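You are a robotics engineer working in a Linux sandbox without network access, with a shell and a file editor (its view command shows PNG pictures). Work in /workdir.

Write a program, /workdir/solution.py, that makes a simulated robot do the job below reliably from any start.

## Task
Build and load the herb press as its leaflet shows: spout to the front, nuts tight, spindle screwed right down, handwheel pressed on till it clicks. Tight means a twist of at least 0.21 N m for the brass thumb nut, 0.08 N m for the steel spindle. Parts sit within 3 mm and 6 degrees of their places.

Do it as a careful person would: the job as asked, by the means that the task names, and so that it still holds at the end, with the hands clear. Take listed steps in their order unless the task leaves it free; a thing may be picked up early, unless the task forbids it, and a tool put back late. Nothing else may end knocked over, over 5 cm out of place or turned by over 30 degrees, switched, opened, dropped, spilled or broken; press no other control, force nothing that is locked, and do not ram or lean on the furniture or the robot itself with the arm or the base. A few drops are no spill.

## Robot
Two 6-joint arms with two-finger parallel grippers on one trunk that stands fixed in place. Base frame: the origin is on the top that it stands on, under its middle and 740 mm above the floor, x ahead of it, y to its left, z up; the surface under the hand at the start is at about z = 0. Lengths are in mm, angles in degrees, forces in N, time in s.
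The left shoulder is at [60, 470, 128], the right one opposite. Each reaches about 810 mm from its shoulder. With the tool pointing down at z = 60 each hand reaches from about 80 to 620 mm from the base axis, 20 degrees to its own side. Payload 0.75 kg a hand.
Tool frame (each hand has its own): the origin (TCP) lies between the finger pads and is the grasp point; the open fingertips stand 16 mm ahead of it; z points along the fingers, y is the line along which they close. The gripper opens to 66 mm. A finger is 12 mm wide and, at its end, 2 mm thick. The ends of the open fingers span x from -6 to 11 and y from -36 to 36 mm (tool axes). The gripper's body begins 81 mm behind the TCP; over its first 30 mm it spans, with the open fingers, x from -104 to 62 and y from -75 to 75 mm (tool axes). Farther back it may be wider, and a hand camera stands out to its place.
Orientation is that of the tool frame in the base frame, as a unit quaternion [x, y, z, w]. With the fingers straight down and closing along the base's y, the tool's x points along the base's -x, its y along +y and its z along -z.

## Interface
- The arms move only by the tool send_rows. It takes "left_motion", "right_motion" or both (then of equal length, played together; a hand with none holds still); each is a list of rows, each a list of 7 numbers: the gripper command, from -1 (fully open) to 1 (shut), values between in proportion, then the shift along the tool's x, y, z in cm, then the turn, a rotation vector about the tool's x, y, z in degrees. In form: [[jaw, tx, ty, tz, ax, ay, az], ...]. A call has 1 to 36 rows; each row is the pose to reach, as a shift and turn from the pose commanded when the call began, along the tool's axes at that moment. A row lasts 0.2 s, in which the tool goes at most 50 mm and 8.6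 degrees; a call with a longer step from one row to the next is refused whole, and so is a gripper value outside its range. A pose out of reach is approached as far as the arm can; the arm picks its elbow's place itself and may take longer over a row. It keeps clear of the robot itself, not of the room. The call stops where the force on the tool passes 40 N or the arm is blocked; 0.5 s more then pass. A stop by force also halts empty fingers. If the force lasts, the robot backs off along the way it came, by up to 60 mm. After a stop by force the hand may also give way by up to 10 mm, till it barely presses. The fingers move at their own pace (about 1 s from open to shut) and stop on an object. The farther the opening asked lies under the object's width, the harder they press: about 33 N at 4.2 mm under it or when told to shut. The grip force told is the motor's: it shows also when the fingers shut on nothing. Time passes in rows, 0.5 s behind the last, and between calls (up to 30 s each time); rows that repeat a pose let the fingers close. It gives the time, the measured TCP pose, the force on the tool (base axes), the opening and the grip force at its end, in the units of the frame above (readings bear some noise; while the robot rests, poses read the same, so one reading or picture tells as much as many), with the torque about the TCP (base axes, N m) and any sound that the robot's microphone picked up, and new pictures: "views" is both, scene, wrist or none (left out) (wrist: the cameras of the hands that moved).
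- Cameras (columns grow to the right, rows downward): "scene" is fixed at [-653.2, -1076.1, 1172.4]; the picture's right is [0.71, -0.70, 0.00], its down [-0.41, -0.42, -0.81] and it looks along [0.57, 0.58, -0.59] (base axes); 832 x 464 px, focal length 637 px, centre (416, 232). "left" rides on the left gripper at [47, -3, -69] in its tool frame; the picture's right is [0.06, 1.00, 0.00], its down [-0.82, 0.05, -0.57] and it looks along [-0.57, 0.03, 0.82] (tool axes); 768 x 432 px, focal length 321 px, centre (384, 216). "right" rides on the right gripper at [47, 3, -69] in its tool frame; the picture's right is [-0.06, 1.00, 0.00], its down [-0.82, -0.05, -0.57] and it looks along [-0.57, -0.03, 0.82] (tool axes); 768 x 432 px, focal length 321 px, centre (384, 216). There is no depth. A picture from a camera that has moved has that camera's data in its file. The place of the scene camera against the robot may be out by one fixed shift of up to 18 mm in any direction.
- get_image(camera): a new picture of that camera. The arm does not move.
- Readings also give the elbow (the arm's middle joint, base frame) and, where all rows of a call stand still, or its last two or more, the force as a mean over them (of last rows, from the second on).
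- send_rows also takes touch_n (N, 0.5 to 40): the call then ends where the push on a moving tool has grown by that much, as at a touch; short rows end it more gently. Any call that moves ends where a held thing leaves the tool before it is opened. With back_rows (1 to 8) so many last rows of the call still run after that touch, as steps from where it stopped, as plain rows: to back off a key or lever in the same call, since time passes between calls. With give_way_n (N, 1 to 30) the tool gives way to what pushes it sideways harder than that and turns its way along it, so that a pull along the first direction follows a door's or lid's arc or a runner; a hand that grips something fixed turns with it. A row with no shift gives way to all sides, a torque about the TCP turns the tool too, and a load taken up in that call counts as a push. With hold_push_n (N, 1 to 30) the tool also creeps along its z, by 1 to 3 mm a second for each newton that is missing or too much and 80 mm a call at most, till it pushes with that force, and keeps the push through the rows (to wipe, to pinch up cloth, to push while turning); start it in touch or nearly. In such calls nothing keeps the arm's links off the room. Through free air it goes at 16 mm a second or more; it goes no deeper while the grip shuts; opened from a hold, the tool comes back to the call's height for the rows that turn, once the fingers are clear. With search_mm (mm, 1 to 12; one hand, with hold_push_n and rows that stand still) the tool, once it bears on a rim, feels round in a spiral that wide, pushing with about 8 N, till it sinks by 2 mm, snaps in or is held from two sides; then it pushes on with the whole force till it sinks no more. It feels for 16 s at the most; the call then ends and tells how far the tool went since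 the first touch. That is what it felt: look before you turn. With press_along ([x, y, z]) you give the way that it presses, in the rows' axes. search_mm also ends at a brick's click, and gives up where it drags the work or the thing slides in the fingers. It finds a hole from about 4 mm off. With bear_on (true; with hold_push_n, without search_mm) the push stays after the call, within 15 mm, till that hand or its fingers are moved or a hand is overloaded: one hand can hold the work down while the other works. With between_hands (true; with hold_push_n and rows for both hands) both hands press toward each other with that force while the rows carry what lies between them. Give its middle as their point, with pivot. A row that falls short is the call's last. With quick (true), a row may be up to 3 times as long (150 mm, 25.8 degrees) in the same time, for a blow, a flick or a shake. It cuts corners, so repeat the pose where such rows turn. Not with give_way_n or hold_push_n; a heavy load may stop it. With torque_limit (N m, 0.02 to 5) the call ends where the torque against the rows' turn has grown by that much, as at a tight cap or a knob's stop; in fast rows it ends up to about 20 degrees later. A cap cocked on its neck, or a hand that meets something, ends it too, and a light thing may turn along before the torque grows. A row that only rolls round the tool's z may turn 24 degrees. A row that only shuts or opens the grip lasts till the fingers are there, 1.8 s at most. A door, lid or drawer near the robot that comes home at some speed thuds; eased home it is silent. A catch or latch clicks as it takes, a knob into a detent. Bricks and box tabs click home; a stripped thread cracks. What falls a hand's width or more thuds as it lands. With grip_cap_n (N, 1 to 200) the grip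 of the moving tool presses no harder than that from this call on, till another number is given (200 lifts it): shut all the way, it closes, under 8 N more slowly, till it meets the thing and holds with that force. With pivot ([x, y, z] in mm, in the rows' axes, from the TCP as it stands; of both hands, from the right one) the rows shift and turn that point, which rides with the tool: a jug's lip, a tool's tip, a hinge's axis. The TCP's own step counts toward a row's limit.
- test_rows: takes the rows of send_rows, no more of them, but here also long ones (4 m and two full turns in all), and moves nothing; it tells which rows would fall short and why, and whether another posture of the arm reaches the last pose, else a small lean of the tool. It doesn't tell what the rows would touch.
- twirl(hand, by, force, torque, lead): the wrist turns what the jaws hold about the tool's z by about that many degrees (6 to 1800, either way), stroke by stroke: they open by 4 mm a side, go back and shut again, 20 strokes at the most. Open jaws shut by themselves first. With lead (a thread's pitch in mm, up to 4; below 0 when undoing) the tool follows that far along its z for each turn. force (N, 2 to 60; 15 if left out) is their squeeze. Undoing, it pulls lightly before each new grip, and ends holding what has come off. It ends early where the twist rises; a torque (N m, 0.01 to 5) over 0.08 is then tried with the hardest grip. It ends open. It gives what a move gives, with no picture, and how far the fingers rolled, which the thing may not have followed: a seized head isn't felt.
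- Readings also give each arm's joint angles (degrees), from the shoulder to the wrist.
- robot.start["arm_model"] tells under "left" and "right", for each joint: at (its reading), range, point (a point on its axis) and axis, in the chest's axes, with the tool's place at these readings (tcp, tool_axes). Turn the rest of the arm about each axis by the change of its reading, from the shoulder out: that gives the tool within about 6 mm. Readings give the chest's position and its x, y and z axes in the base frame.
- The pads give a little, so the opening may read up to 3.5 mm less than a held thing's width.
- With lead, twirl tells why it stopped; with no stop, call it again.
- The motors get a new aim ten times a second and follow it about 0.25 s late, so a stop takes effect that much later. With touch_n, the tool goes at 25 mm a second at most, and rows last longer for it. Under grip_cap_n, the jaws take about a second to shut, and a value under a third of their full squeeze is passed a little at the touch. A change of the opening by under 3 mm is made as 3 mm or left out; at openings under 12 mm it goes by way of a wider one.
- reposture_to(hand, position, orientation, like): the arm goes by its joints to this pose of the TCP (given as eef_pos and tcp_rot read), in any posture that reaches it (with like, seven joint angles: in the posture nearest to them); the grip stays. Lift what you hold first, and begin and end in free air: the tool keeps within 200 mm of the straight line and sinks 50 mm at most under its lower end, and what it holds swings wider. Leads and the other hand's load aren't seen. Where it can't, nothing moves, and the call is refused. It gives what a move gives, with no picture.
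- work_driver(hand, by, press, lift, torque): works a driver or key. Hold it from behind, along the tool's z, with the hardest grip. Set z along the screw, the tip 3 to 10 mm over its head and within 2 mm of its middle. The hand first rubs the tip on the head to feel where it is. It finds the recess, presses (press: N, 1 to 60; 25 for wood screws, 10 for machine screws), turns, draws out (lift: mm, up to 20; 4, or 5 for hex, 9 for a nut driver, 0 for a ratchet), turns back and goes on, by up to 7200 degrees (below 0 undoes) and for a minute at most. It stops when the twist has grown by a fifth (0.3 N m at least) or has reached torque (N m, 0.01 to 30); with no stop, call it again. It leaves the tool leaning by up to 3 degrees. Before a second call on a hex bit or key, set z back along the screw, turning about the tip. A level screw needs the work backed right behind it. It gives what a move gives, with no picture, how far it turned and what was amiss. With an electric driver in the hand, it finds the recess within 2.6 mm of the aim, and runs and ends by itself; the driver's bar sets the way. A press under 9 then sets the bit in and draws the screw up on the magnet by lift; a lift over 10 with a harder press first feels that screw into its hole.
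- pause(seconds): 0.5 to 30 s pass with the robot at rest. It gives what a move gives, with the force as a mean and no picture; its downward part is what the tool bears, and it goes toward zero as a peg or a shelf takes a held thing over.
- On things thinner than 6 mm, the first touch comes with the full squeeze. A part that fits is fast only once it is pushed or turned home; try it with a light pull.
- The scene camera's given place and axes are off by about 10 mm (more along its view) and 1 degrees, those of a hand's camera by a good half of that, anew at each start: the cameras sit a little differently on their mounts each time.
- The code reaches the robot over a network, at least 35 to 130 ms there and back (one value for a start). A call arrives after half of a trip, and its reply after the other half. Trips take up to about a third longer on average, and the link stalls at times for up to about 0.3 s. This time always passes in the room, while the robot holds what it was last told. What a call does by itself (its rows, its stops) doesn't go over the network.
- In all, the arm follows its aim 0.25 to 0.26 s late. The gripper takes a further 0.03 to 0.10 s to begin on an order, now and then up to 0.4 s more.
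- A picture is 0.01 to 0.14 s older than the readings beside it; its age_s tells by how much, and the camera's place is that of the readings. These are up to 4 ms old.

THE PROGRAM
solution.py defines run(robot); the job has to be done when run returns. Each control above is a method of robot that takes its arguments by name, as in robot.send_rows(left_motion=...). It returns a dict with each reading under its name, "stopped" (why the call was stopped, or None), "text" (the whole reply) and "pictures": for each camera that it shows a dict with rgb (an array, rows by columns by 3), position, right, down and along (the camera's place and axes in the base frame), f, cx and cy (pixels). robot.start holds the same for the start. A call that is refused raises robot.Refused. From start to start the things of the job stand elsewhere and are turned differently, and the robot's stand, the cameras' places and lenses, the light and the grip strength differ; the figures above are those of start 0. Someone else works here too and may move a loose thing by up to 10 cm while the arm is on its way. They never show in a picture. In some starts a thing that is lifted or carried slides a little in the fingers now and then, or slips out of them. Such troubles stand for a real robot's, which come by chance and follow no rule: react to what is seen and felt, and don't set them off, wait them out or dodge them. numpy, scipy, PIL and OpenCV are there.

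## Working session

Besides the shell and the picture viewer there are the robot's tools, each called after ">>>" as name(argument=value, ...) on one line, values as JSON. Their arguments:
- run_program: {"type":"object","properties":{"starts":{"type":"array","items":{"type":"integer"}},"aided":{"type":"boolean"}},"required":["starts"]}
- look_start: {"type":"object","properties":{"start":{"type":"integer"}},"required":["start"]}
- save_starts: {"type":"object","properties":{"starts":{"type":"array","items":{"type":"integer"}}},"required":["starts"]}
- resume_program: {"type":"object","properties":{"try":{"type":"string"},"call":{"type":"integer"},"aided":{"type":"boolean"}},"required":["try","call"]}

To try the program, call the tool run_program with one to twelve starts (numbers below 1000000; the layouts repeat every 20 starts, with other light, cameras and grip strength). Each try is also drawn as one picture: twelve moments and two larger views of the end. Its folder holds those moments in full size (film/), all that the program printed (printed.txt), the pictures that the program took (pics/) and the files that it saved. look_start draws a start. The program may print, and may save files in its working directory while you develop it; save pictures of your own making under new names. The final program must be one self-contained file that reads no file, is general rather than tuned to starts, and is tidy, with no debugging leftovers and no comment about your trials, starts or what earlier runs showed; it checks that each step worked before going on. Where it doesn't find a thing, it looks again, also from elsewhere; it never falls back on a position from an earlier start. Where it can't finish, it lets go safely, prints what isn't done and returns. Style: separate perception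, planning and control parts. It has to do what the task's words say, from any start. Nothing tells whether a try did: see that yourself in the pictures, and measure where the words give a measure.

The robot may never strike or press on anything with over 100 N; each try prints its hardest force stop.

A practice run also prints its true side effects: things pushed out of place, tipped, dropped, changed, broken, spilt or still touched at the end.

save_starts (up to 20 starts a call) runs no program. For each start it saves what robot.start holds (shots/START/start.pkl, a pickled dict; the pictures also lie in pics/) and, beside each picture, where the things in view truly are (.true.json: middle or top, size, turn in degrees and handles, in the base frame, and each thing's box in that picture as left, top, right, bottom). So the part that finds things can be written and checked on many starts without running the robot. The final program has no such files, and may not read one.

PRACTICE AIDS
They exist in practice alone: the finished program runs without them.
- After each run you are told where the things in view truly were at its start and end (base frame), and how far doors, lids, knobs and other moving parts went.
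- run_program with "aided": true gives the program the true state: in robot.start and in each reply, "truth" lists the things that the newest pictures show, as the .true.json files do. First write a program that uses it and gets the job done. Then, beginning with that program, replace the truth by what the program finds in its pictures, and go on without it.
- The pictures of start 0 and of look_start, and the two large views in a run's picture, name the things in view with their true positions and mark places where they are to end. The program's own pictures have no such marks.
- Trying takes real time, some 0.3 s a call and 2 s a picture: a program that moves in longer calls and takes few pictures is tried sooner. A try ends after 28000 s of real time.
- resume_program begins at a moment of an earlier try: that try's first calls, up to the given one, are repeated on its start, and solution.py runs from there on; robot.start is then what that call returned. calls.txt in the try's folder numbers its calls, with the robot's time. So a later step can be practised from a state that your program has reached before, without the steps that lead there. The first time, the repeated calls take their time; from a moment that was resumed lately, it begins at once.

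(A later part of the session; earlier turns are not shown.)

```bash
cd /workdir; cat src/a_geometry.py src/b1_robot_model.py src/b2_things.py
```

```text
"""Builds and loads the herb press with two arms.

The file has five parts: geometry, models of the things, perception, planning and control;
the job that uses them comes last. Lengths are in mm and angles in radians unless noted.
"""
import contextlib
import functools
import itertools
import math
from collections import Counter
from dataclasses import dataclass, field

import cv2
import numpy as np
from scipy import linalg, ndimage
from scipy.spatial import ConvexHull, cKDTree
from scipy.spatial.transform import Rotation

# ======================================================================================
# Geometry
# ======================================================================================

DEG = np.pi / 180
UP = np.array([0.0, 0.0, 1.0])


def unit(v):
    v = np.asarray(v, float)
    return v / (np.linalg.norm(v, axis=-1, keepdims=True) + 1e-12)


def wrap(angle):
    return (angle + np.pi) % (2 * np.pi) - np.pi


def rot_x(a):
    c, s = math.cos(a), math.sin(a)
    return np.array([[1, 0, 0], [0, c, -s], [0, s, c]])


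def rot_y(a):
    c, s = math.cos(a), math.sin(a)
    return np.array([[c, 0, s], [0, 1, 0], [-s, 0, c]])


def rot_z(a):
    c, s = math.cos(a), math.sin(a)
    return np.array([[c, -s, 0], [s, c, 0], [0, 0, 1]])


def rot_exp(vector):
    return Rotation.from_rotvec(vector).as_matrix()


def rot_log(matrix):
    return Rotation.from_matrix(matrix).as_rotvec()


def rot_between(a, b):
    """The shortest turn that takes direction a to direction b."""
    a, b = unit(a), unit(b)
    axis = np.cross(a, b)
    return rot_exp(unit(axis) * np.arctan2(np.linalg.norm(axis), a @ b))


def frame(position=(0, 0, 0), rotation=None):
    pose = np.eye(4)
    pose[:3, 3] = position
    if rotation is not None:
        pose[:3, :3] = rotation
    return pose


def inverse(pose):
    return frame(-pose[:3, :3].T @ pose[:3, 3], pose[:3, :3].T)


def carry(pose, points):
    return np.asarray(points, float) @ pose[:3, :3].T + pose[:3, 3]


def motion(twist, pivot):
    """The rigid motion that turns by twist[3:] about the pivot and shifts by twist[:3]."""
    turn = rot_exp(twist[3:])
    return frame(pivot - turn @ pivot + twist[:3], turn)


def twist_between(start, end):
    """Shift and turn, in the outer frame's axes, that lead from one pose to another."""
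    return np.r_[end[:3, 3] - start[:3, 3], rot_log(end[:3, :3] @ start[:3, :3].T)]


def displaced(pose, twist):
    return motion(np.asarray(twist, float), pose[:3, 3]) @ pose


def shifted(pose, shift):
    return frame(shift) @ pose


def tilt_of(pose):
    """The angle between a pose's z axis and the vertical."""
    return np.arccos(np.clip(pose[2, 2], -1, 1))


def plumb(pose):
    """Whether a pose's z axis points nearly straight up or down."""
    return abs(pose[2, 2]) > 0.95


def yaw_of(pose):
    return np.arctan2(pose[1, 0], pose[0, 0])


def spread(shift, turn):
    """A pose covariance from standard deviations: mm and degrees, one or three of each."""
    return np.diag(np.r_[np.broadcast_to(shift, 3), np.broadcast_to(turn, 3) * DEG] ** 2)


def stations(low, high, step):
    """Evenly spaced values from low to high, no more than a step apart."""
    return np.linspace(low, high, int(np.ceil((high - low) / step)) + 1)


class Tube:
    """An upright solid or hollow cylinder."""

    def __init__(self, radius, z0, z1, bore=0.0, at=(0, 0)):
        self.radius, self.bore, self.z0, self.z1 = radius, bore, z0, z1
        self.at = np.array(at, float)

    def crossed(self, eye, rays, far, grow):
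        """Which of the segments from eye to eye + far * ray run through the solid."""
        dz = np.where(np.abs(rays[:, 2]) < 1e-9, 1e-9, rays[:, 2])
        ta, tb = (self.z0 - grow - eye[2]) / dz, (self.z1 + grow - eye[2]) / dz
        t0, t1 = np.maximum(np.minimum(ta, tb), 0), np.minimum(np.maximum(ta, tb), far)
        origin = eye[:2] - self.at
        a = rays[:, 0] ** 2 + rays[:, 1] ** 2 + 1e-12
        b = rays[:, :2] @ origin

        def squared(t):
            return a * t * t + 2 * b * t + origin @ origin

        nearest = squared(np.clip(-b / a, t0, t1))
        farthest = np.maximum(squared(t0), squared(t1))
        inner = max(self.bore - grow, 0) if self.bore else 0
        return (t1 > t0) & (nearest < (self.radius + grow) ** 2) & (farthest > inner ** 2)

    def distance(self, points):
        radial = np.hypot(points[:, 0] - self.at[0], points[:, 1] - self.at[1])
        across = radial - self.radius
        if self.bore:
            across = np.maximum(across, self.bore - radial)
        along = np.maximum(self.z0 - points[:, 2], points[:, 2] - self.z1)
        outside = np.hypot(np.maximum(across, 0), np.maximum(along, 0))
        return outside + np.minimum(np.maximum(across, along), 0)

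    def surface(self, step):
        """Points on the wall and on the top."""
        circles = [(self.radius, z) for z in stations(self.z0, self.z1, step)]
        circles += [(r, self.z1) for r in stations(self.bore, self.radius, step)[:-1]]
        return np.array([(*self.at + r * np.array([math.cos(a), math.sin(a)]), z) for r, z in circles
                         for a in stations(0, 2 * np.pi, min(step / (r + 1e-3), 1.1))[1:]])


class Hull:
    """The convex hull of some corners."""

    def __init__(self, corners):
        self.corners = np.array(corners, float)
        self.planes = np.unique(ConvexHull(self.corners).equations.round(6), axis=0)

    def crossed(self, eye, rays, far, grow):
        height = self.planes[:, :3] @ eye + self.planes[:, 3] - grow
        slope = rays @ self.planes[:, :3].T
        slope = np.where(np.abs(slope) < 1e-9, 1e-9, slope)
        t = -height / slope
        enter = np.where(slope < 0, t, 0).max(axis=1)
        leave = np.where(slope > 0, t, np.inf).min(axis=1)
        return np.minimum(leave, far) > np.maximum(enter, 0)

    def distance(self, points):
        return (points @ self.planes[:, :3].T + self.planes[:, 3]).max(axis=1)

    def surface(self, step):
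        """The corners, and points on those faces that are square to the axes."""
        axes = [stations(low, high, step) for low, high in zip(self.corners.min(axis=0), self.corners.max(axis=0))]
        points = np.array(list(itertools.product(*axes)))
        return np.vstack([self.corners, points[np.abs(self.distance(points)) < 0.01]])


def block(xs, ys, zs):
    return Hull(list(itertools.product(xs, ys, zs)))


class Shape:
    """A rigid thing: solids that hide and obstruct, and the edges that a camera can see.

    spacing is that of the samples along its edges. tint is the direction in colour space in which
    the thing differs from what lies behind its straight edges; without one, any change of colour counts.
    ripple tells how far the true outline strays from the modelled one. A soft thing shows only its silhouette.
    """

    def __init__(self, spacing=1.5, tint=(0, 0, 0), ripple=0.0, soft=False):
        self.spacing, self.tint, self.ripple, self.soft = spacing, unit(tint), ripple, soft
        self.solids, self.barrels = [], []
        self.points, self.tangents = np.zeros((0, 3)), np.zeros((0, 3))
        self.straight = np.zeros(0, bool)

    def _add(self, points, tangents, straight):
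        self.points = np.vstack([self.points, points])
        self.tangents = np.vstack([self.tangents, np.broadcast_to(tangents, points.shape)])
        self.straight = np.r_[self.straight, np.full(len(points), straight)]
        return self

    def _fractions(self, length):
        count = max(int(round(length) / self.spacing), 3)
        return (np.arange(count) + 0.5) / count

    def solid(self, *solids):
        self.solids += solids
        return self

    def ring(self, radius, z, at=(0, 0)):
        angles = 2 * np.pi * self._fractions(max(2 * np.pi * round(radius), 12 * self.spacing))
        c, s = np.cos(angles), np.sin(angles)
        points = np.c_[at[0] + radius * c, at[1] + radius * s, np.full(len(c), z)]
        return self._add(points, np.c_[-s, c, 0 * c], False)

    def line(self, a, b):
        a, b = np.array(a, float), np.array(b, float)
        return self._add(a + np.outer(self._fractions(np.linalg.norm(b - a)), b - a), unit(b - a), True)

    def barrel(self, radius, a, b):
        """The two side lines of a cylinder from a to b, which depend on the viewpoint."""
        a, b = np.array(a, float), np.array(b, float)
        self.barrels.append((radius, a + np.outer(self._fractions(np.linalg.norm(b - a)), b - a), unit(b - a)))
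        return self

    def drum(self, radius, z0, z1, bore=0.0):
        """An upright cylinder with its rims and side lines."""
        self.solid(Tube(radius, z0, z1, bore)).ring(radius, z1).ring(radius, z0).barrel(radius, z0 * UP, z1 * UP)
        return self.ring(bore, z1) if bore else self

    def slab(self, xs, ys, zs):
        """A box with its twelve edges."""
        self.solid(block(xs, ys, zs))
        for a, b in itertools.combinations(itertools.product(xs, ys, zs), 2):
            if sum(p != q for p, q in zip(a, b)) == 1:
                self.line(a, b)
        return self

    def cloud(self):
        return np.vstack([solid.surface(6.0) for solid in self.solids])

    def corners(self):
        return self.cloud[ConvexHull(self.cloud).vertices]

    def edges(self, eye):
        """Edge points, their tangents and which lie on straight edges, as seen from eye in the shape's frame."""
        points, tangents = [self.points], [self.tangents]
        for radius, spine, axis in self.barrels:
            toward = eye - spine[0]
            toward = toward - axis * (toward @ axis)
            lean = min(radius / (np.linalg.norm(toward) + 1e-9), 0.99)
            for side in (-1, 1):
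                normal = lean * unit(toward) + side * np.sqrt(1 - lean ** 2) * np.cross(axis, unit(toward))
                points.append(spine + radius * normal)
                tangents.append(np.broadcast_to(axis, spine.shape))
        points = np.vstack(points)
        return points, np.vstack(tangents), np.r_[self.straight, np.ones(len(points) - len(self.points), bool)]


@dataclass
class Body:
    """A shape at a pose."""
    shape: Shape
    pose: np.ndarray = field(default_factory=frame)

    @property
    def cloud(self):
        return carry(self.pose, self.shape.cloud)

    @property
    def bounds(self):
        corners = carry(self.pose, self.shape.corners)
        return corners.min(axis=0), corners.max(axis=0)

    def moved(self, by):
        return Body(self.shape, by @ self.pose)

    def crossed(self, eye, rays, far, grow=0.0):
        eye, rays = carry(inverse(self.pose), eye), rays @ self.pose[:3, :3]
        hit = np.zeros(len(rays), bool)
        for solid in self.shape.solids:
            hit |= solid.crossed(eye, rays, far, grow)
        return hit

    def distance(self, points):
        points = carry(inverse(self.pose), points)
        return np.min([solid.distance(points) for solid in self.shape.solids], axis=0)


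# ======================================================================================
# Models: the robot
# ======================================================================================

FULL_GAP = 66.0
FINGERTIP = 16.0
FINGERTIPS = np.array([0, 0, FINGERTIP - 4])
FINGERS_DOWN = np.diag([-1.0, 1.0, -1.0])


def camera_mount(side):
    """The nominal pose of a hand's camera in its tool frame."""
    sign = 1 if side == "left" else -1
    along = unit([-0.5735, sign * 0.0345, 0.8185])
    down = unit(np.cross(along, [sign * 0.06, 0.9982, 0]))
    return frame([47.8, -sign * 2.8, -68.1], np.c_[np.cross(down, along), down, along])


def finger_solids(gap):
    solids = []
    for side in (-1, 1):
        tip = [(x, y, FINGERTIP) for x in (-1.5, 8.4) for y in (0, 1.85)]
        knuckle = [(x, y, -35) for x in (-20.2, 18.5) for y in (5.2, 24.4)]
        heel = [(x, y, -52) for x in (-28, 28) for y in (3, 30)]
        root = [(x, y, -81) for x in (-22, 22) for y in (3, 30)]
        for corners in (tip + knuckle, knuckle + heel + root):
            solids.append(Hull([(x, side * (gap / 2 + y), z) for x, y, z in corners]))
    return solids


@functools.lru_cache(maxsize=200)
def finger_shape(gap):
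    """The fingers at an opening, with the edges that the hand's own camera sees."""
    shape = Shape(1.0, (-1, -1, -1)).solid(*finger_solids(gap))
    for side in (-1, 1):
        inner, outer = side * gap / 2, side * (gap / 2 + 1.85)
        shape.line((-2.1, inner + side * 0.16, 14.5), (-19.6, inner + side * 5.08, -33.5))
        shape.line((0.0, inner, FINGERTIP), (6.9, inner, FINGERTIP))
        shape.line((8.7, outer + side * 0.68, 14.5), (15.5, outer + side * 15.75, -19.7))
    return shape


def finger_ends(gap):
    """Points along the edges of the fingers' last stretch."""
    return np.vstack([edge for end in finger_shape(gap).solids[::2]
                      for edge in np.linspace(end.corners[:4], end.corners[4:], 14)[:8]])


# The gripper behind its fingers, in the tool frame: rail, camera, the housing opposite it, and wrist.
PALM = Shape().solid(block((-26, 26), (-75, 75), (-118, -81)), block((36, 64), (-16, 16), (-92, -62)),
                     block((-106, -30), (-24, 24), (-158, -100)), block((-34, 40), (-34, 34), (-230, -81)))

# The robot's fixed parts: the post between the arms, and the foot of each arm.
ROBOT_BODIES = [Body(Shape().solid(Tube(24, 0, 620)), frame(rotation=rot_y(-12 * DEG))),
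                Body(Shape().solid(Tube(48, 0, 45), Tube(70, 0, 165, at=(60, 470)), Tube(70, 0, 165, at=(60, -470))))]


class Linkage:
    """The kinematics of one arm: waist, shoulder, elbow and a wrist whose three axes meet."""

    UPPER_ARM, CRANK, FOREARM, HAND, REACH = 305.85, 11.227 * DEG, 300.0, 199.8, 599.0
    LOW = np.array([-76, -90, 0, -120, 9, -172]) * DEG
    HIGH = np.array([76, 68, 165, 120, 124, 172]) * DEG

    def __init__(self, shoulder):
        self.shoulder = np.array(shoulder, float)

    def chain(self, q):
        """The tool's pose, and a point on and the direction of each joint's axis."""
        waist = rot_z(q[0])
        elbow = self.shoulder + self.UPPER_ARM * waist @ rot_y(q[1] + self.CRANK)[:, 2]
        forearm = waist @ rot_y(q[1] + q[2])
        wrist = elbow + self.FOREARM * forearm[:, 2]
        rolled = forearm @ rot_z(q[3])
        tool = rolled @ rot_y(q[4]) @ rot_z(q[5])
        points = np.array([self.shoulder, self.shoulder, elbow, wrist, wrist, wrist])
        axes = np.array([UP, waist[:, 1], waist[:, 1], forearm[:, 2], rolled[:, 1], tool[:, 2]])
        return frame(wrist + self.HAND * tool[:, 2], tool), points, axes

    def forward(self, q):
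        return self.chain(q)[0]

    def jacobian(self, q, point=None):
        """The twist at a point (the TCP if none is given) that each joint causes."""
        pose, points, axes = self.chain(q)
        return np.vstack([np.cross(axes, (pose[:3, 3] if point is None else point) - points).T, axes.T])

    def solve(self, pose):
        """The joint angles for a tool pose, elbow up; beyond reach the arm is stretched out."""
        wrist = self.wrist(pose) - self.shoulder
        upper, fore = self.UPPER_ARM, self.FOREARM
        bend = math.acos(min(max((wrist @ wrist - upper ** 2 - fore ** 2) / (2 * upper * fore), -1), 1))
        waist = math.atan2(wrist[1], wrist[0])
        lean = (math.atan2(math.hypot(wrist[0], wrist[1]), wrist[2])
                - math.atan2(fore * math.sin(bend), upper + fore * math.cos(bend)))
        rest = (rot_z(waist) @ rot_y(lean + bend)).T @ pose[:3, :3]
        return np.array([waist, lean - self.CRANK, bend + self.CRANK, math.atan2(rest[1, 2], rest[0, 2]),
                         math.acos(min(max(rest[2, 2], -1), 1)), math.atan2(rest[2, 1], -rest[2, 0])])

    def wrist(self, pose):
        return pose[:3, 3] - self.HAND * pose[:3, 2]

    def leant(self, pose, pivot):
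        """The pose, leant about a point as little as it takes for the wrist to be within reach."""
        home, back = self.shoulder - pivot, self.wrist(pose) - pivot
        most = (home @ home + back @ back - self.REACH ** 2) / (2 * np.linalg.norm(home) * np.linalg.norm(back))
        excess = np.arccos(np.clip(unit(home) @ unit(back), -1, 1)) - np.arccos(np.clip(most, -1, 1))
        return pose if excess <= 0 else motion(np.r_[0, 0, 0, excess * unit(np.cross(back, home))], pivot) @ pose
# ======================================================================================
# Models: the press and its parts (each with its origin at the middle of its underside)
# ======================================================================================

PLATE_TOP, BOARD_TOP, PEDESTAL_TOP = 14.0, 10.0, 22.0
ROD_Y, ROD_TOP = 72.0, 142.5
BLUE = (-1, 0, 1)


def base_shapes():
    """The blue plate with its lugs, and the rods, pins and bolts on it."""
    plate, fittings = Shape(2.5, BLUE).slab((-57.2, 57.2), (-94, 94), (3.5, PLATE_TOP - 1)), Shape()
    for side in (-1, 1):
        plate.solid(block((-11.7, 11.7), (side * 94, side * 115.3), (0, 4.8)))
        for z in (1, 4.8):
            plate.line((-11.7, side * 115.3, z), (11.7, side * 115.3, z))
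            for x in (-11.7, 11.7):
                plate.line((x, side * 115.3, z), (x, side * 95, z))
        rod = (0, side * ROD_Y)
        fittings.solid(Tube(3.76, PLATE_TOP, ROD_TOP - 1, at=rod)).barrel(3.76, (*rod, 15), (*rod, 138))
        fittings.ring(3.06, ROD_TOP, rod).ring(4.6, 7.6, (0, side * 105.7))
        for pin in ((-37.76, side * 37.76), (37.76, side * 37.76)):
            fittings.solid(Tube(3, 13, 20, at=pin)).ring(3, 13, pin).barrel(3, (*pin, 13), (*pin, 18))
    return plate, fittings


BASE_SHAPES = base_shapes()


def pan_shape():
    spout = Hull([(x, 4.6 * math.cos(a), 11 + 4.6 * math.sin(a)) for x in (-72, -49) for a in np.arange(8) * np.pi / 4])
    shape = Shape(2.0, BLUE).solid(Tube(48.9, 0, 19.5, 46), Tube(48, 0, 5), Tube(2.5, 0, 8.7), spout)
    return shape.ring(48.9, 19.5).ring(46, 19.5).ring(44.6, 5).ring(2.8, 9).barrel(4.6, (-70, 0, 11), (-52, 0, 11))


def sieve_shape():
    return Shape().drum(29.94, 0, 10, 27.2).solid(Tube(29, 0, 4.8, 4.47)).ring(4.47, 4.8).ring(26.2, 4.8)


def cylinder_shape():
    shape = Shape().solid(Tube(25.4, 0, 57, 23.3), Tube(25.4, 57, 60, 24.7)).barrel(25.4, (0, 0, 2), (0, 0, 58))
    return shape.ring(25.35, 60).ring(23.3, 57).ring(23.3, 0).ring(25.4, 0.5)


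def bag_shape():
    return Shape(ripple=0.2, soft=True).drum(21.4, 4.5, 15.2).solid(Tube(17, 0, 19.5))


def divider_shape():
    return Shape().solid(Tube(22, 1.45, 5.3)).ring(22, 5.3).ring(22, 1.45)


def ram_shape():
    shape = Shape().solid(Tube(22.33, 0, 8.5), Tube(9.08, 0, 29.2))
    shape.ring(22.33, 8.5).ring(20.5, 0).ring(9.08, 8.5).ring(7.95, 30)
    return shape.barrel(9.08, (0, 0, 10), (0, 0, 29))


def pillar_shape():
    shape = Shape().solid(Tube(8.84, 0, 97.5, 5.7))
    return shape.ring(8.84, 97.5).ring(5.7, 98).ring(8.84, 0.5).barrel(8.84, (0, 0, 1), (0, 0, 97))


def beam_shape():
    shape = Shape(2.0).slab((-13.9, 13.9), (-87.9, 87.9), (1, 18))
    return shape.ring(6.42, 18).ring(4.77, 18, (0, ROD_Y)).ring(4.77, 18, (0, -ROD_Y))


def nut_shape():
    shape = Shape(1.0, ripple=0.15).drum(13.6, 5.5, 14.6, 3.66).solid(Tube(8, 0, 6, 3.66))
    return shape.ring(8, 0).ring(3.66, 0)


def spindle_shape():
    shape = Shape(1.0).drum(12.72, 51, 64.1).solid(Tube(4.86, 60, 73.8), Tube(5.7, 25, 52), Tube(4.7, 0.5, 30))
    shape.barrel(4.86, (0, 0, 65), (0, 0, 74)).barrel(5.7, (0, 0, 28), (0, 0, 47)).barrel(4.7, (0, 0, 3), (0, 0, 22))
    return shape.ring(3.9, 74.6)


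def handwheel_shape():
    shape = Shape(ripple=0.55).drum(27.2, 6.7, 15.6).solid(Tube(26.1, 6.7, 17.6), Tube(10.8, 0, 7, 4.8))
    return shape.ring(26.1, 17.6).ring(10.8, 0).ring(4.8, 0)


@dataclass(eq=False)
class Grasp:
    """A pose of the tool in a part's frame; pinch is the point between the pads there."""
    pose: np.ndarray
    pinch: np.ndarray
    width: float
    lean: float


def grasps(top, depth, width, leans=(0, 8, 16, 25, 35, 45), off=0.0, turns=(0,), pad=3.4):
    """Grasps from above that reach depth below the top of two faces, leaning about the closing line."""
    found = []
    for turn, lean, flip in itertools.product(turns, sorted({*leans, *np.negative(leans)}), (0, np.pi)[:1 + (off > 0)]):
        pinch = rot_z(turn * DEG) @ [0, off, top - depth / 2]
        axes = rot_z(turn * DEG + flip) @ rot_y(-lean * DEG) @ FINGERS_DOWN
        found.append(Grasp(frame(pinch - axes @ [pad, 0, FINGERTIP - depth / 2], axes), pinch, width, lean * DEG))
    return found


def twins(count, height=None):
    """The motions that lay a part onto itself: turns about its axis, and end over end if its height is given."""
    turns = [frame(rotation=rot_z(2 * np.pi * k / count)) for k in range(count)]
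    return turns + [frame((0, 0, height), rot_y(np.pi)) @ turn for turn in turns if height]


@dataclass(eq=False)
class Kind:
    """What is known of a sort of part.

    face is the height of the surface that shows best from above and tone the range of its colour,
    side_tone that when it lies on its side. level is what the part is laid out on, and tilts, in
    degrees, are its other ways of meeting the table. seat is how deep it may stand in a hole or over
    a peg. The outline of some flat parts doesn't tell how they tilt.
    """
    name: str
    shape: Shape
    radius: float
    height: float
    face: float
    tone: tuple
    twins: list
    grasps: list
    level: float = 0.0
    tilts: tuple = ()
    seat: float = 10.0
    tilt_shows: bool = True
    side_tone: tuple = None

    def tone_at(self, pose):
        return self.side_tone if self.side_tone and abs(pose[2, 2]) < 0.7 else self.tone

    @property
    def tipped(self):
        """The poses in which the part touches the table when it isn't upright."""
        turns = [frame(rotation=rot_y(tilt * DEG)) for tilt in self.tilts]
        return [shifted(turn, -Body(self.shape, turn).bounds[0][2] * UP) for turn in turns]

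    @property
    def round(self):
        return len(self.twins) > 4

    @property
    def rests(self):
        """The poses, but for place and heading, in which the part may be found."""
        levels = {0.0, BOARD_TOP, self.level}
        return [frame(z * UP) for z in levels] + [shifted(rest, z * UP) for rest in self.tipped for z in (0, BOARD_TOP)]

    @property
    def span(self):
        """The distance from its middle to its farthest point."""
        return np.linalg.norm(self.shape.corners - [0, 0, self.height / 2], axis=1).max()


# Ranges of redness, blueness and brightness, as logarithms against the table's wood.
WOOD = (-0.04, 0.04), (-0.06, 0.06), (-0.4, 0.4)
SHADED_WOOD = (-0.05, 0.04), (-0.07, 0.07), (-1.5, -0.4)
DARK_WOOD = (0.09, 0.22), (-0.14, 0.02), (-1.1, -0.4)
STEEL = (-0.2, -0.1), (0.12, 0.32), (-0.55, 0.6)
MIRROR = (-0.2, -0.03), (0.08, 0.32), (-0.7, 0.6)
WHITE = (-0.2, -0.07), (0.14, 0.34), (0.1, 0.7)
BLACK = (-0.2, 0.0), (0.0, 0.32), (-2.5, -0.7)
YELLOW = (0.0, 0.2), (-1.15, -0.6), (-0.9, 0.5)
BROWN = (0.14, 0.27), (-0.45, -0.26), (-1.2, -0.45)
DEEP_BLUE = (-0.75, -0.38), (0.48, 0.8), (-0.9, 0.2)
RED = (0.6, 1.2), (0.03, 0.28), (-1.4, -0.2)

SLIGHT_LEANS = (0, 8, 16, 25)
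PAN = Kind("drip pan", pan_shape(), 49, 20, 14, STEEL, twins(1),
           grasps(19.5, 11, 3, (0, 10, 20, 30), 47.5, range(120, 421, 12)))
SIEVE = Kind("sieve", sieve_shape(), 30, 10, 8, YELLOW, twins(24),
             grasps(10, 7, 60, SLIGHT_LEANS) + grasps(8.5, 4, 60, (45,)) + grasps(5.5, 4, 60, (135,)),
             PEDESTAL_TOP, (90, 180))
CYLINDER = Kind("cylinder", cylinder_shape(), 25.5, 60, 59, SHADED_WOOD, twins(24),
                grasps(60, 20, 51, (*SLIGHT_LEANS, 35, 45, 55)) + grasps(42, 24, 51, (90,)), 0, (90,), side_tone=STEEL)
BAG = Kind("herb bag", bag_shape(), 22, 20, 19, BROWN, twins(24, 20), grasps(19, 11, 43), 0, (90,), tilt_shows=False)
DIVIDER = Kind("divider", divider_shape(), 22, 6, 5.3, WHITE, twins(24, 6), grasps(6, 4.2, 44, (0, 8, 16)),
               PEDESTAL_TOP, tilt_shows=False)
RAM = Kind("ram", ram_shape(), 22.5, 30, 8.5, STEEL, twins(24), grasps(30, 15, 18) + grasps(9, 10, 45, (90, 135)),
           0, (45, 90, 122, 180), side_tone=MIRROR)
PILLAR = Kind("pillar", pillar_shape(), 9, 98, 95, BLACK, twins(24, 98),
              grasps(98, 24, 18) + grasps(92, 9, 18, (45, 55)) + grasps(55, 12, 18, (90,)), BOARD_TOP, (90,), 27)
BEAM = Kind("crossbeam", beam_shape(), 88, 18, 17, DEEP_BLUE, twins(2, 18), grasps(18, 14, 28, SLIGHT_LEANS, turns=(90,)))
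NUT = Kind("thumb nut", nut_shape(), 14, 15, 14, YELLOW, twins(24),
           grasps(15, 9.5, 28, (3, *SLIGHT_LEANS), pad=0) + grasps(10, 5, 28, (45, 90, 135)),
           BOARD_TOP, (90, 180), tilt_shows=False)
SPINDLE = Kind("spindle", spindle_shape(), 13, 75, 64.1, STEEL, twins(24),
               grasps(64.7, 12, 25.5, (2, 4, *SLIGHT_LEANS, 35, 45, 52, 60, 70, 81, 91, 102), pad=0), BOARD_TOP, (81,), 27)
HANDWHEEL = Kind("handwheel", handwheel_shape(), 27.5, 18, 16, RED, twins(24),
                 grasps(17, 12, 54, SLIGHT_LEANS) + grasps(13, 6, 54, (45, 90, 135)), 0, (90, 180), tilt_shows=False)
KIT = (PAN, BEAM, CYLINDER, SIEVE, HANDWHEEL, BAG, BAG, DIVIDER, RAM, PILLAR, PILLAR, NUT, NUT, SPINDLE)


@dataclass(eq=False)
class Thing:
    """A part and where it is believed to be or, if it is lost, where it was last; misses are places where it wasn't."""
    kind: Kind
    pose: np.ndarray
    lost: bool = False
    misses: list = field(default_factory=list)

    @property
    def body(self):
        return Body(self.kind.shape, self.pose)

    @property
    def middle(self):
        return carry(self.pose, (0, 0, self.kind.height / 2))

    @property
    def top(self):
        return carry(self.pose, (0, 0, self.kind.height))


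@dataclass
class Step:
    """One picture of the leaflet: a part, its place on the base, and how it gets there.

    It is centred on the part of the kind `on`, first meets anything at the height `entry`,
    and is let go at the height `release`, if that is above its place. A threaded part has
    a pitch and is to be tightened to a twist.
    """
    kind: Kind
    place: tuple
    entry: float
    on: Kind = None
    release: float = None
    pitch: float = None
    twist: float = None


CYLINDER_FLOOR, CYLINDER_TOP, RAM_TOP, BEAM_TOP = 23.0, 83.0, 99.0, 130.0
LEAFLET = (
    Step(PAN, (0, 0, PLATE_TOP), 22),
    Step(SIEVE, (0, 0, 18), 23, PAN),
    Step(CYLINDER, (0, 0, CYLINDER_FLOOR), 28, SIEVE),
    Step(BAG, (0, 0, CYLINDER_FLOOR), CYLINDER_TOP, CYLINDER, CYLINDER_TOP - 6.5),
    Step(DIVIDER, (0, 0, CYLINDER_FLOOR + 20), CYLINDER_TOP, CYLINDER, CYLINDER_TOP - 0.8),
    Step(BAG, (0, 0, CYLINDER_FLOOR + 26), CYLINDER_TOP, CYLINDER, CYLINDER_TOP - 6.5),
    Step(RAM, (0, 0, CYLINDER_FLOOR + 46), CYLINDER_TOP, CYLINDER),
    Step(PILLAR, (0, ROD_Y, PLATE_TOP), ROD_TOP),
    Step(PILLAR, (0, -ROD_Y, PLATE_TOP), ROD_TOP),
    Step(BEAM, (0, 0, BEAM_TOP - 18), ROD_TOP),
    Step(NUT, (0, ROD_Y, BEAM_TOP), ROD_TOP, release=ROD_TOP - 5, pitch=1.25, twist=0.21),
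    Step(NUT, (0, -ROD_Y, BEAM_TOP), ROD_TOP, release=ROD_TOP - 5, pitch=1.25, twist=0.21),
    Step(SPINDLE, (0, 0, RAM_TOP), BEAM_TOP, BEAM, BEAM_TOP - 22, pitch=1.75, twist=0.08),
    Step(HANDWHEEL, (0, 0, RAM_TOP + 65), RAM_TOP + SPINDLE.height, SPINDLE, RAM_TOP + 66),
)
```

```bash
cd /workdir; cat src/c1_edges.py src/c2_calibration.py
```

```text
# ======================================================================================
# Perception: fitting shapes to the edges in a picture
# ======================================================================================

class View:
    """A picture with the pose of its camera (x right, y down, z along the view)."""

    def __init__(self, picture, pose, blockers=()):
        self.rgb = np.ascontiguousarray(picture["rgb"], np.uint8)
        self.focal = float(picture["f"])
        self.centre = np.array([picture["cx"], picture["cy"]]) - 0.5
        self.pose = pose
        self.blockers = list(blockers)
        self._slopes = {}

    @property
    def eye(self):
        return self.pose[:3, 3]

    def project(self, points):
        local = (np.asarray(points, float) - self.eye) @ self.pose[:3, :3]
        depth = np.maximum(local[..., 2], 1e-3)
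        return self.centre + self.focal * local[..., :2] / depth[..., None], depth

    def rays(self, pixels):
        flat = (np.asarray(pixels, float) - self.centre) / self.focal
        return np.concatenate([flat, np.ones(flat.shape[:-1] + (1,))], axis=-1) @ self.pose[:3, :3].T

    def on_level(self, pixels, z):
        """Where the rays through these pixels meet the level plane at height z."""
        rays = self.rays(pixels)
        return self.eye + rays * ((z - self.eye[2]) / np.minimum(rays[..., 2:], -1e-3))

    def within(self, pixels, margin=3):
        size = np.array(self.rgb.shape[1::-1])
        return np.all((pixels > margin) & (pixels < size - 1 - margin), axis=-1)

    def sees(self, points, blockers=()):
        """Which points lie in the picture with nothing known in front of them."""
        pixels, depth = self.project(points)
        seen = self.within(pixels) & (depth > 15)
        for body in (*self.blockers, *blockers):
            seen[seen] = ~body.crossed(self.eye, points[seen] - self.eye, 0.99, 1.0)
        return seen

    def colours(self, pixels):
        return sample(self.rgb, pixels).astype(float)

    def slopes(self, blur):
        """Colour gradients along x and y, as a share of the brightness nearby."""
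        if blur not in self._slopes:
            smooth = cv2.GaussianBlur(self.rgb.astype(np.float32), (0, 0), blur)
            level = cv2.GaussianBlur(smooth.mean(axis=2), (0, 0), 7)[..., None] + 40
            gain = max(blur, 1.0) / (8 * level)
            self._slopes[blur] = (cv2.Sobel(smooth, -1, 1, 0) * gain, cv2.Sobel(smooth, -1, 0, 1) * gain)
        return self._slopes[blur]

    def contrast(self, pixels, normals, tints, blur):
        """Edge strength, 0 to 1, across each sample's normal at each of its trial pixels."""
        gx, gy = (sample(slope, pixels) for slope in self.slopes(blur))
        nx, ny = (normals[:, i, None, None].astype(np.float32) for i in (0, 1))
        across, along = gx * nx + gy * ny, gy * nx - gx * ny
        plain = np.sqrt((across ** 2).sum(axis=2)) * 0.7
        tinted = -(across * tints[:, None, :].astype(np.float32)).sum(axis=2)
        strength = np.where(tints.any(axis=1)[:, None], tinted, plain)
        strength = np.maximum(strength - 0.35 * np.sqrt((along ** 2).sum(axis=2)) - 0.004, 0)
        return strength / (strength + 0.04)


def sample(image, pixels):
    flat = np.clip(pixels, -1, 4000).astype(np.float32).reshape(-1, 2)
    rows = np.pad(flat, ((0, 256 - len(flat) % 256), (0, 0))).reshape(-1, 256, 2)
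    values = cv2.remap(image, rows, None, cv2.INTER_LINEAR, borderMode=cv2.BORDER_REPLICATE)
    return values.reshape(-1, 3)[:len(flat)].reshape(np.shape(pixels)[:-1] + (3,))


@dataclass
class Outline:
    """The edge samples of some bodies that a view should show."""
    points: np.ndarray
    pixels: np.ndarray
    normals: np.ndarray
    tints: np.ndarray
    index: np.ndarray
    total: int

    def __len__(self):
        return len(self.points)


def outline(view, bodies, blockers=(), margin=1.0):
    """Finds the visible edge samples; those on a tinted silhouette get outward normals."""
    eye, columns, total = view.eye, [], 0
    for body in bodies:
        points, tangents, straight = body.shape.edges(carry(inverse(body.pose), eye))
        points, tangents = carry(body.pose, points), tangents @ body.pose[:3, :3].T
        index = total + np.arange(len(points))
        total += len(points)
        pixels, depth = view.project(points)
        rays = points - eye
        lengths = np.linalg.norm(rays, axis=1)
        sideways = np.cross(rays / lengths[:, None], tangents)
        keep = view.within(pixels) & (depth > 15) & (np.linalg.norm(sideways, axis=1) > 0.15)
        for other in bodies:
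            keep &= ~other.crossed(eye, rays, 1 - 1.5 / lengths, -0.25 if other is body else 0.1)
        for other in (*view.blockers, *blockers):
            keep &= ~other.crossed(eye, rays, 1 - 1.5 / lengths, margin)
        points, pixels, rays, index, straight = (a[keep] for a in (points, pixels, rays, index, straight))
        sideways = unit(sideways[keep])
        sign = np.zeros(len(points))
        if body.shape.tint.any() or body.shape.soft:
            for side in (-1, 1):
                sign -= side * body.crossed(eye, rays + 0.9 * side * sideways, np.inf)
        step = view.project(points + tangents[keep] * 0.1)[0] - pixels
        normals = unit(np.c_[-step[:, 1], step[:, 0]])
        outward = view.project(points + 0.1 * sideways * np.where(sign < 0, -1, 1)[:, None])[0] - pixels
        normals *= np.where((normals * outward).sum(axis=1) < 0, -1, 1)[:, None]
        tints, shown = np.outer((sign != 0) & straight, body.shape.tint), (sign != 0) | (not body.shape.soft)
        columns.append([a[shown] for a in (points, pixels, normals, tints, index)])
    return Outline(*(np.concatenate(column) for column in zip(*columns)), total)


def pixel_jacobian(view, points, pivot):
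    """How the pixels of points move with a small twist of them about the pivot."""
    local = (points - view.eye) @ view.pose[:3, :3]
    axes = view.pose[:3, :3].T
    by_shift = axes[None, :2] - local[:, :2, None] / local[:, 2, None, None] * axes[None, 2:]
    by_shift = by_shift * (view.focal / local[:, 2, None, None])
    return np.concatenate([by_shift, np.cross((points - pivot)[:, None, :], by_shift)], axis=2)


def edge_candidates(view, edges, reach, blur):
    """Offsets along each normal at which the picture has an edge, and their strengths."""
    step = 0.5 if reach < 6 else 1.0
    offsets = np.arange(-reach - step, reach + 1.5 * step, step)
    trial = edges.pixels[:, None] + offsets[None, :, None] * edges.normals[:, None]
    profile = view.contrast(trial, edges.normals, edges.tints, blur)
    before, here, after = profile[:, :-2], profile[:, 1:-1], profile[:, 2:]
    peak = (here > before) & (here >= after)
    fraction = 0.5 * (after - before) / np.maximum(2 * here - before - after, 1e-6)
    return offsets[1:-1] + step * np.where(peak, fraction, 0), np.where(peak, here, 0)


@dataclass
class Fit:
    """The motion that lays bodies onto a picture, and how well the picture bears it out.

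    score counts all edges alike; balanced gives as much weight to those in the direction that matches worst.
    """
    motion: np.ndarray
    information: np.ndarray
    score: float
    balanced: float
    seen: float
    count: int


NO_FIT = Fit(np.eye(4), np.zeros((6, 6)), 0.0, 0.0, 0.0, 0)


def best_slides(view, edges, pivot, cov, count):
    """Twists that slide the whole outline to where it meets most edges, best first."""
    mean = pixel_jacobian(view, edges.points, pivot).mean(axis=0)
    play = mean @ cov @ mean.T
    reach = np.minimum(2.8 * np.sqrt(np.diag(play)), 90)
    if reach.max() < 2.5:
        return [np.zeros(6)]
    step, blur = (1.0, 0.8) if reach.max() < 12 else (2.0, 1.5) if reach.max() < 50 else (3.0, 2.2)
    xs, ys = (step * np.arange(-np.ceil(r / step), np.ceil(r / step) + 1) for r in reach)
    slides = np.stack(np.meshgrid(xs, ys), axis=-1)
    flat = slides.reshape(-1, 2)
    some = slice(None, None, len(edges) // 160 + 1)
    trial = edges.pixels[some, None] + flat[None]
    score = view.contrast(trial, edges.normals[some], edges.tints[some], blur).mean(axis=0)
    score = score * np.exp(-0.02 * np.einsum("ni,ij,nj->n", flat, np.linalg.inv(play), flat))
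    score = score.reshape(slides.shape[:2])
    peaks = np.argwhere((score == ndimage.maximum_filter(score, 5)) & (score >= 0.7 * score.max()))
    peaks = sorted(map(tuple, peaks), key=lambda p: -score[p])[:count]
    return [cov @ mean.T @ np.linalg.solve(play, slides[p]) for p in peaks]


def refine(view, bodies, pivot, cov, twist, blockers, widths, size_doubt):
    """Draws an outline onto the edges near it, looking less and less far around.

    A seventh unknown lets the outline swell, so that an error of size isn't taken for one of distance.
    """
    prior, swell = np.linalg.inv(linalg.block_diag(cov, size_doubt ** 2)), 0.0
    for width in widths:
        move = motion(twist, pivot)
        edges = outline(view, [body.moved(move) for body in bodies], blockers)
        if len(edges) < 8:
            return NO_FIT
        offsets, strengths = edge_candidates(view, edges, np.ceil(2.5 * width + 1), 0.8 if width < 3 else 1.5)
        rows = np.einsum("ni,nij->nj", edges.normals, pixel_jacobian(view, edges.points, pivot + twist[:3]))
        rows = np.c_[rows, (rows[:, :3] * (edges.points - edges.points.mean(axis=0))).sum(axis=1)]
        change = np.r_[np.zeros(6), swell]
        for _ in range(4):
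            miss = offsets - (rows @ change)[:, None]
            share = strengths ** 2 * np.exp(-0.5 * (miss / width) ** 2)
            weight = share.sum(axis=1) / (share.sum(axis=1) + 0.12)
            aim = (share * offsets).sum(axis=1) / (share.sum(axis=1) + 1e-9)
            weighted = rows.T * (weight / max(width, 1.3) ** 2)
            information = weighted @ rows
            change = np.linalg.solve(information + prior, weighted @ aim - prior @ np.r_[twist, 0])
        twist, swell = np.r_[twist[:3] + change[:3], rot_log(rot_exp(change[3:6]) @ rot_exp(twist[3:]))], change[6]
    support = (strengths * np.exp(-0.5 * (miss / (width + 0.3)) ** 2)).max(axis=1)
    worst = linalg.eigvalsh(edges.normals.T * support @ edges.normals, edges.normals.T @ edges.normals + 0.1 * np.eye(2))[0]
    likely = np.exp(-0.004 * np.r_[twist, swell] @ prior @ np.r_[twist, swell])
    return Fit(motion(twist, pivot), information[:6, :6], likely * support.mean(), likely * (support.mean() + worst) / 2,
               len(edges) / edges.total, len(edges))


def fit_bodies(view, bodies, pivot, cov, blockers=(), width=2.5, tries=3, size_doubt=1e-5):
    """Fits bodies that move as one; cov tells how far they may shift and turn about the pivot."""
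    edges = outline(view, bodies, blockers)
    if len(edges) < 8:
        return NO_FIT
    finest = 0.8 + bodies[0].shape.ripple * view.focal / view.project(edges.points)[1].mean()
    widths = [max(w, finest) for w in (9, 6, 4, 2.5, 1.6, 1.1, 0.8) if w <= width]
    fits = [refine(view, bodies, pivot, cov, start, blockers, widths, size_doubt)
            for start in best_slides(view, edges, pivot, cov, tries)]
    return max(fits, key=lambda fit: fit.score * min(fit.count / len(edges), 1) ** 0.5, default=NO_FIT)


# ======================================================================================
# Perception: where a hand truly is
# ======================================================================================

class Calibration:
    """Learns from sightings of the press where a tool truly is at given joint readings.

    Its parameters are the joints' offsets, the sag of four joints under the hand's weight,
    a shift of the whole arm and a displacement of the tool. What they leave unexplained is
    kept as a local correction that fades with the change of posture and with age.
    """

    PRIOR = np.r_[np.array([1.2, 1.0, 1.0, 2.8, 2.0, 2.8]) * DEG, np.full(4, 0.5 * DEG),
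                  12, 12, 1.0, 0.35, 0.35, 0.6, 0.15 * DEG, 0.15 * DEG]
    LOCAL_JOINTS = np.array([0.04, 0.06, 0.06, 0.1, 0.1, 0.1]) * DEG
    LOCAL_REACH, MEMORY = 0.3, 36

    def __init__(self, linkage):
        self.linkage = linkage
        self.values = np.zeros(len(self.PRIOR))
        self.sightings = []
        self._weights, self._inverse, self._slopes, self._local = np.zeros(0), np.zeros((0, 0)), [], []

    def _levers(self, q):
        pose, points, axes = self.linkage.chain(q)
        torques = np.cross(UP, pose[:3, 3] - 100 * pose[:3, 2] - points[1:5])
        return (torques * axes[1:5]).sum(axis=1) / 300

    def _offsets(self, q):
        return self.values[:6] + np.r_[0, self.values[6:10] * self._levers(q), 0]

    def _tool(self):
        return frame(self.values[13:16], rot_exp([*self.values[16:18], 0]))

    def _modelled(self, q):
        return shifted(self.linkage.forward(q + self._offsets(q)) @ self._tool(), self.values[10:13])

    def _slope(self, q):
        """The tool's twist for a change of each parameter."""
        joints, axes = self.linkage.jacobian(q), self.linkage.forward(q)[:3, :3]
        tool = np.block([[axes, np.zeros((3, 2))], [np.zeros((3, 3)), axes[:, :2]]])
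        return np.hstack([joints, joints[:, 1:5] * self._levers(q), np.eye(6)[:, :3], tool])

    def _local_root(self, q):
        return np.hstack([self.linkage.jacobian(q) * self.LOCAL_JOINTS, 0.25 * np.eye(6)[:, :3]])

    def _local_link(self, q, age):
        """The covariance of the local correction at q with that at each sighting."""
        postures = np.array([sighting[0] for sighting in self.sightings])
        ages = np.arange(len(postures))[::-1]
        near = np.exp(-0.5 * ((postures - q) ** 2).sum(axis=1) / self.LOCAL_REACH ** 2 - np.abs(ages - age) / 12)
        return (self._local_root(q) @ np.vstack(self._local).T) * np.repeat(near, 6)

    def _correction(self, q):
        return self._local_link(q, 0) @ self._weights if self.sightings else np.zeros(6)

    def pose(self, q):
        return displaced(self._modelled(q), self._correction(q))

    def rough_joints(self, pose):
        """The joint readings for a true pose, to within a few millimetres."""
        return self.linkage.solve(shifted(pose, -self.values[10:13])) - self.values[:6]

    def slack(self, pose):
        """What an arm has to spare at a pose: the least of degrees in a joint and of mm in reach."""
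        q, linkage = self.rough_joints(pose), self.linkage
        reach = np.linalg.norm(linkage.wrist(pose) - self.values[10:13] - linkage.shoulder)
        joints = np.minimum(q - linkage.LOW, linkage.HIGH - q) / DEG * [3, 1, 1, 1, 1, 1] - 5
        return min(joints.min(), linkage.REACH - reach)

    def reachable(self, pose, point=(0, 0, 0)):
        """The pose, leant if need be about a point that rides with the tool."""
        pose = shifted(pose, -self.values[10:13])
        return shifted(self.linkage.leant(pose, carry(pose, point)), self.values[10:13])

    def posture(self, pose):
        """The joint readings that bring the tool nearest to a pose."""
        return np.clip(self.joints(self.reachable(pose)), self.linkage.LOW, self.linkage.HIGH)

    def joints(self, pose):
        """The joint readings at which the tool truly has this pose."""
        q = self.rough_joints(pose)
        for _ in range(2):
            plain = shifted(displaced(pose, -self._correction(q)), -self.values[10:13]) @ inverse(self._tool())
            q = self.linkage.solve(plain) - self._offsets(q)
        return q

    def doubt(self, q):
        """The covariance of the tool's pose at these readings."""
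        slope, root = self._slope(q) * self.PRIOR, self._local_root(q)
        cov = slope @ slope.T + root @ root.T
        if self.sightings:
            link = slope @ self._slopes.T + self._local_link(q, 0)
            cov = cov - link @ self._inverse @ link.T
        return cov + spread(0.3, 0.08)

    def add(self, q, pose, information):
        """Takes in a sighting: the tool's true pose at readings q, and how well it was seen."""
        noise = np.linalg.inv(0.1 * information + np.linalg.inv(spread(100, 30))) + spread(0.12, 0.05)
        self.sightings.append((q, pose, noise))
        if len(self.sightings) > self.MEMORY:
            del self.sightings[self.MEMORY // 3]
        self._solve()

    def _solve(self):
        postures, poses, noises = zip(*self.sightings)
        self._slopes = np.vstack([self._slope(q) * self.PRIOR for q in postures])
        self._local = [self._local_root(q) for q in postures]
        local = np.vstack([self._local_link(q, len(postures) - 1 - i) for i, q in enumerate(postures)])
        self._inverse = np.linalg.inv(self._slopes @ self._slopes.T + local + linalg.block_diag(*noises))
        for _ in range(3):
            misses = np.concatenate([twist_between(self._modelled(q), pose) for q, pose in zip(postures, poses)])
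            self._weights = self._inverse @ (misses + self._slopes @ (self.values / self.PRIOR))
            self.values = self.PRIOR * (self._slopes.T @ self._weights)

    def move_world(self, shift):
        """Follows a shift of the frame in which the sightings were given."""
        self.sightings = [(q, shifted(pose, shift), noise) for q, pose, noise in self.sightings]
        if self.sightings:
            self._solve()


class Camera:
    """A hand's camera: how it sits on the hand, where that hand is, and how it shows the table's wood."""

    def __init__(self, side, linkage):
        self.side, self.mount = side, camera_mount(side)
        self.calibration = Calibration(linkage)
        self.wood = np.zeros(3)

    def learn_mount(self, shots):
        """Finds the camera's place on the hand from where it sees the fingers."""
        nominal, twists = camera_mount(self.side), []
        for shot in shots:
            view = View(shot.picture, nominal)
            fit = fit_bodies(view, [Body(finger_shape(round(shot.gap, 1)))], view.eye, spread(4, 0.4), width=9)
            twists.append((fit.score, twist_between(nominal, inverse(fit.motion) @ nominal)))
        best = max(score for score, _ in twists)
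        self.mount = displaced(nominal, np.median([twist for score, twist in twists if score >= 0.9 * best], axis=0))


class Shot(View):
    """A picture from a hand's camera, placed by the joint readings that go with it."""

    def __init__(self, picture, camera, q, gap):
        super().__init__(picture, None)
        self.picture, self.camera, self.q, self.gap = picture, camera, q, gap
        self.update()

    def update(self):
        """Places the shot anew by what the calibration has learnt."""
        self.tool = self.camera.calibration.pose(self.q)
        self.pose = self.tool @ self.camera.mount
        self.blockers = [Body(finger_shape(round(self.gap)), self.tool)]

    def doubt(self, point):
        """The covariance, about a point, of the scene's pose as this shot places it."""
        lever = np.eye(6)
        lever[:3, 3:] = np.cross(point - self.tool[:3, 3], np.eye(3))
        return lever @ self.camera.calibration.doubt(self.q) @ lever.T

    def tones(self, points):
        """Redness, blueness and brightness at these points, as logarithms against the table's wood."""
        red, green, blue = np.moveaxis(np.log(self.colours(self.project(points)[0]) + 6), -1, 0)
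        return np.stack([red - green, blue - green, green], axis=-1) - self.camera.wood
```

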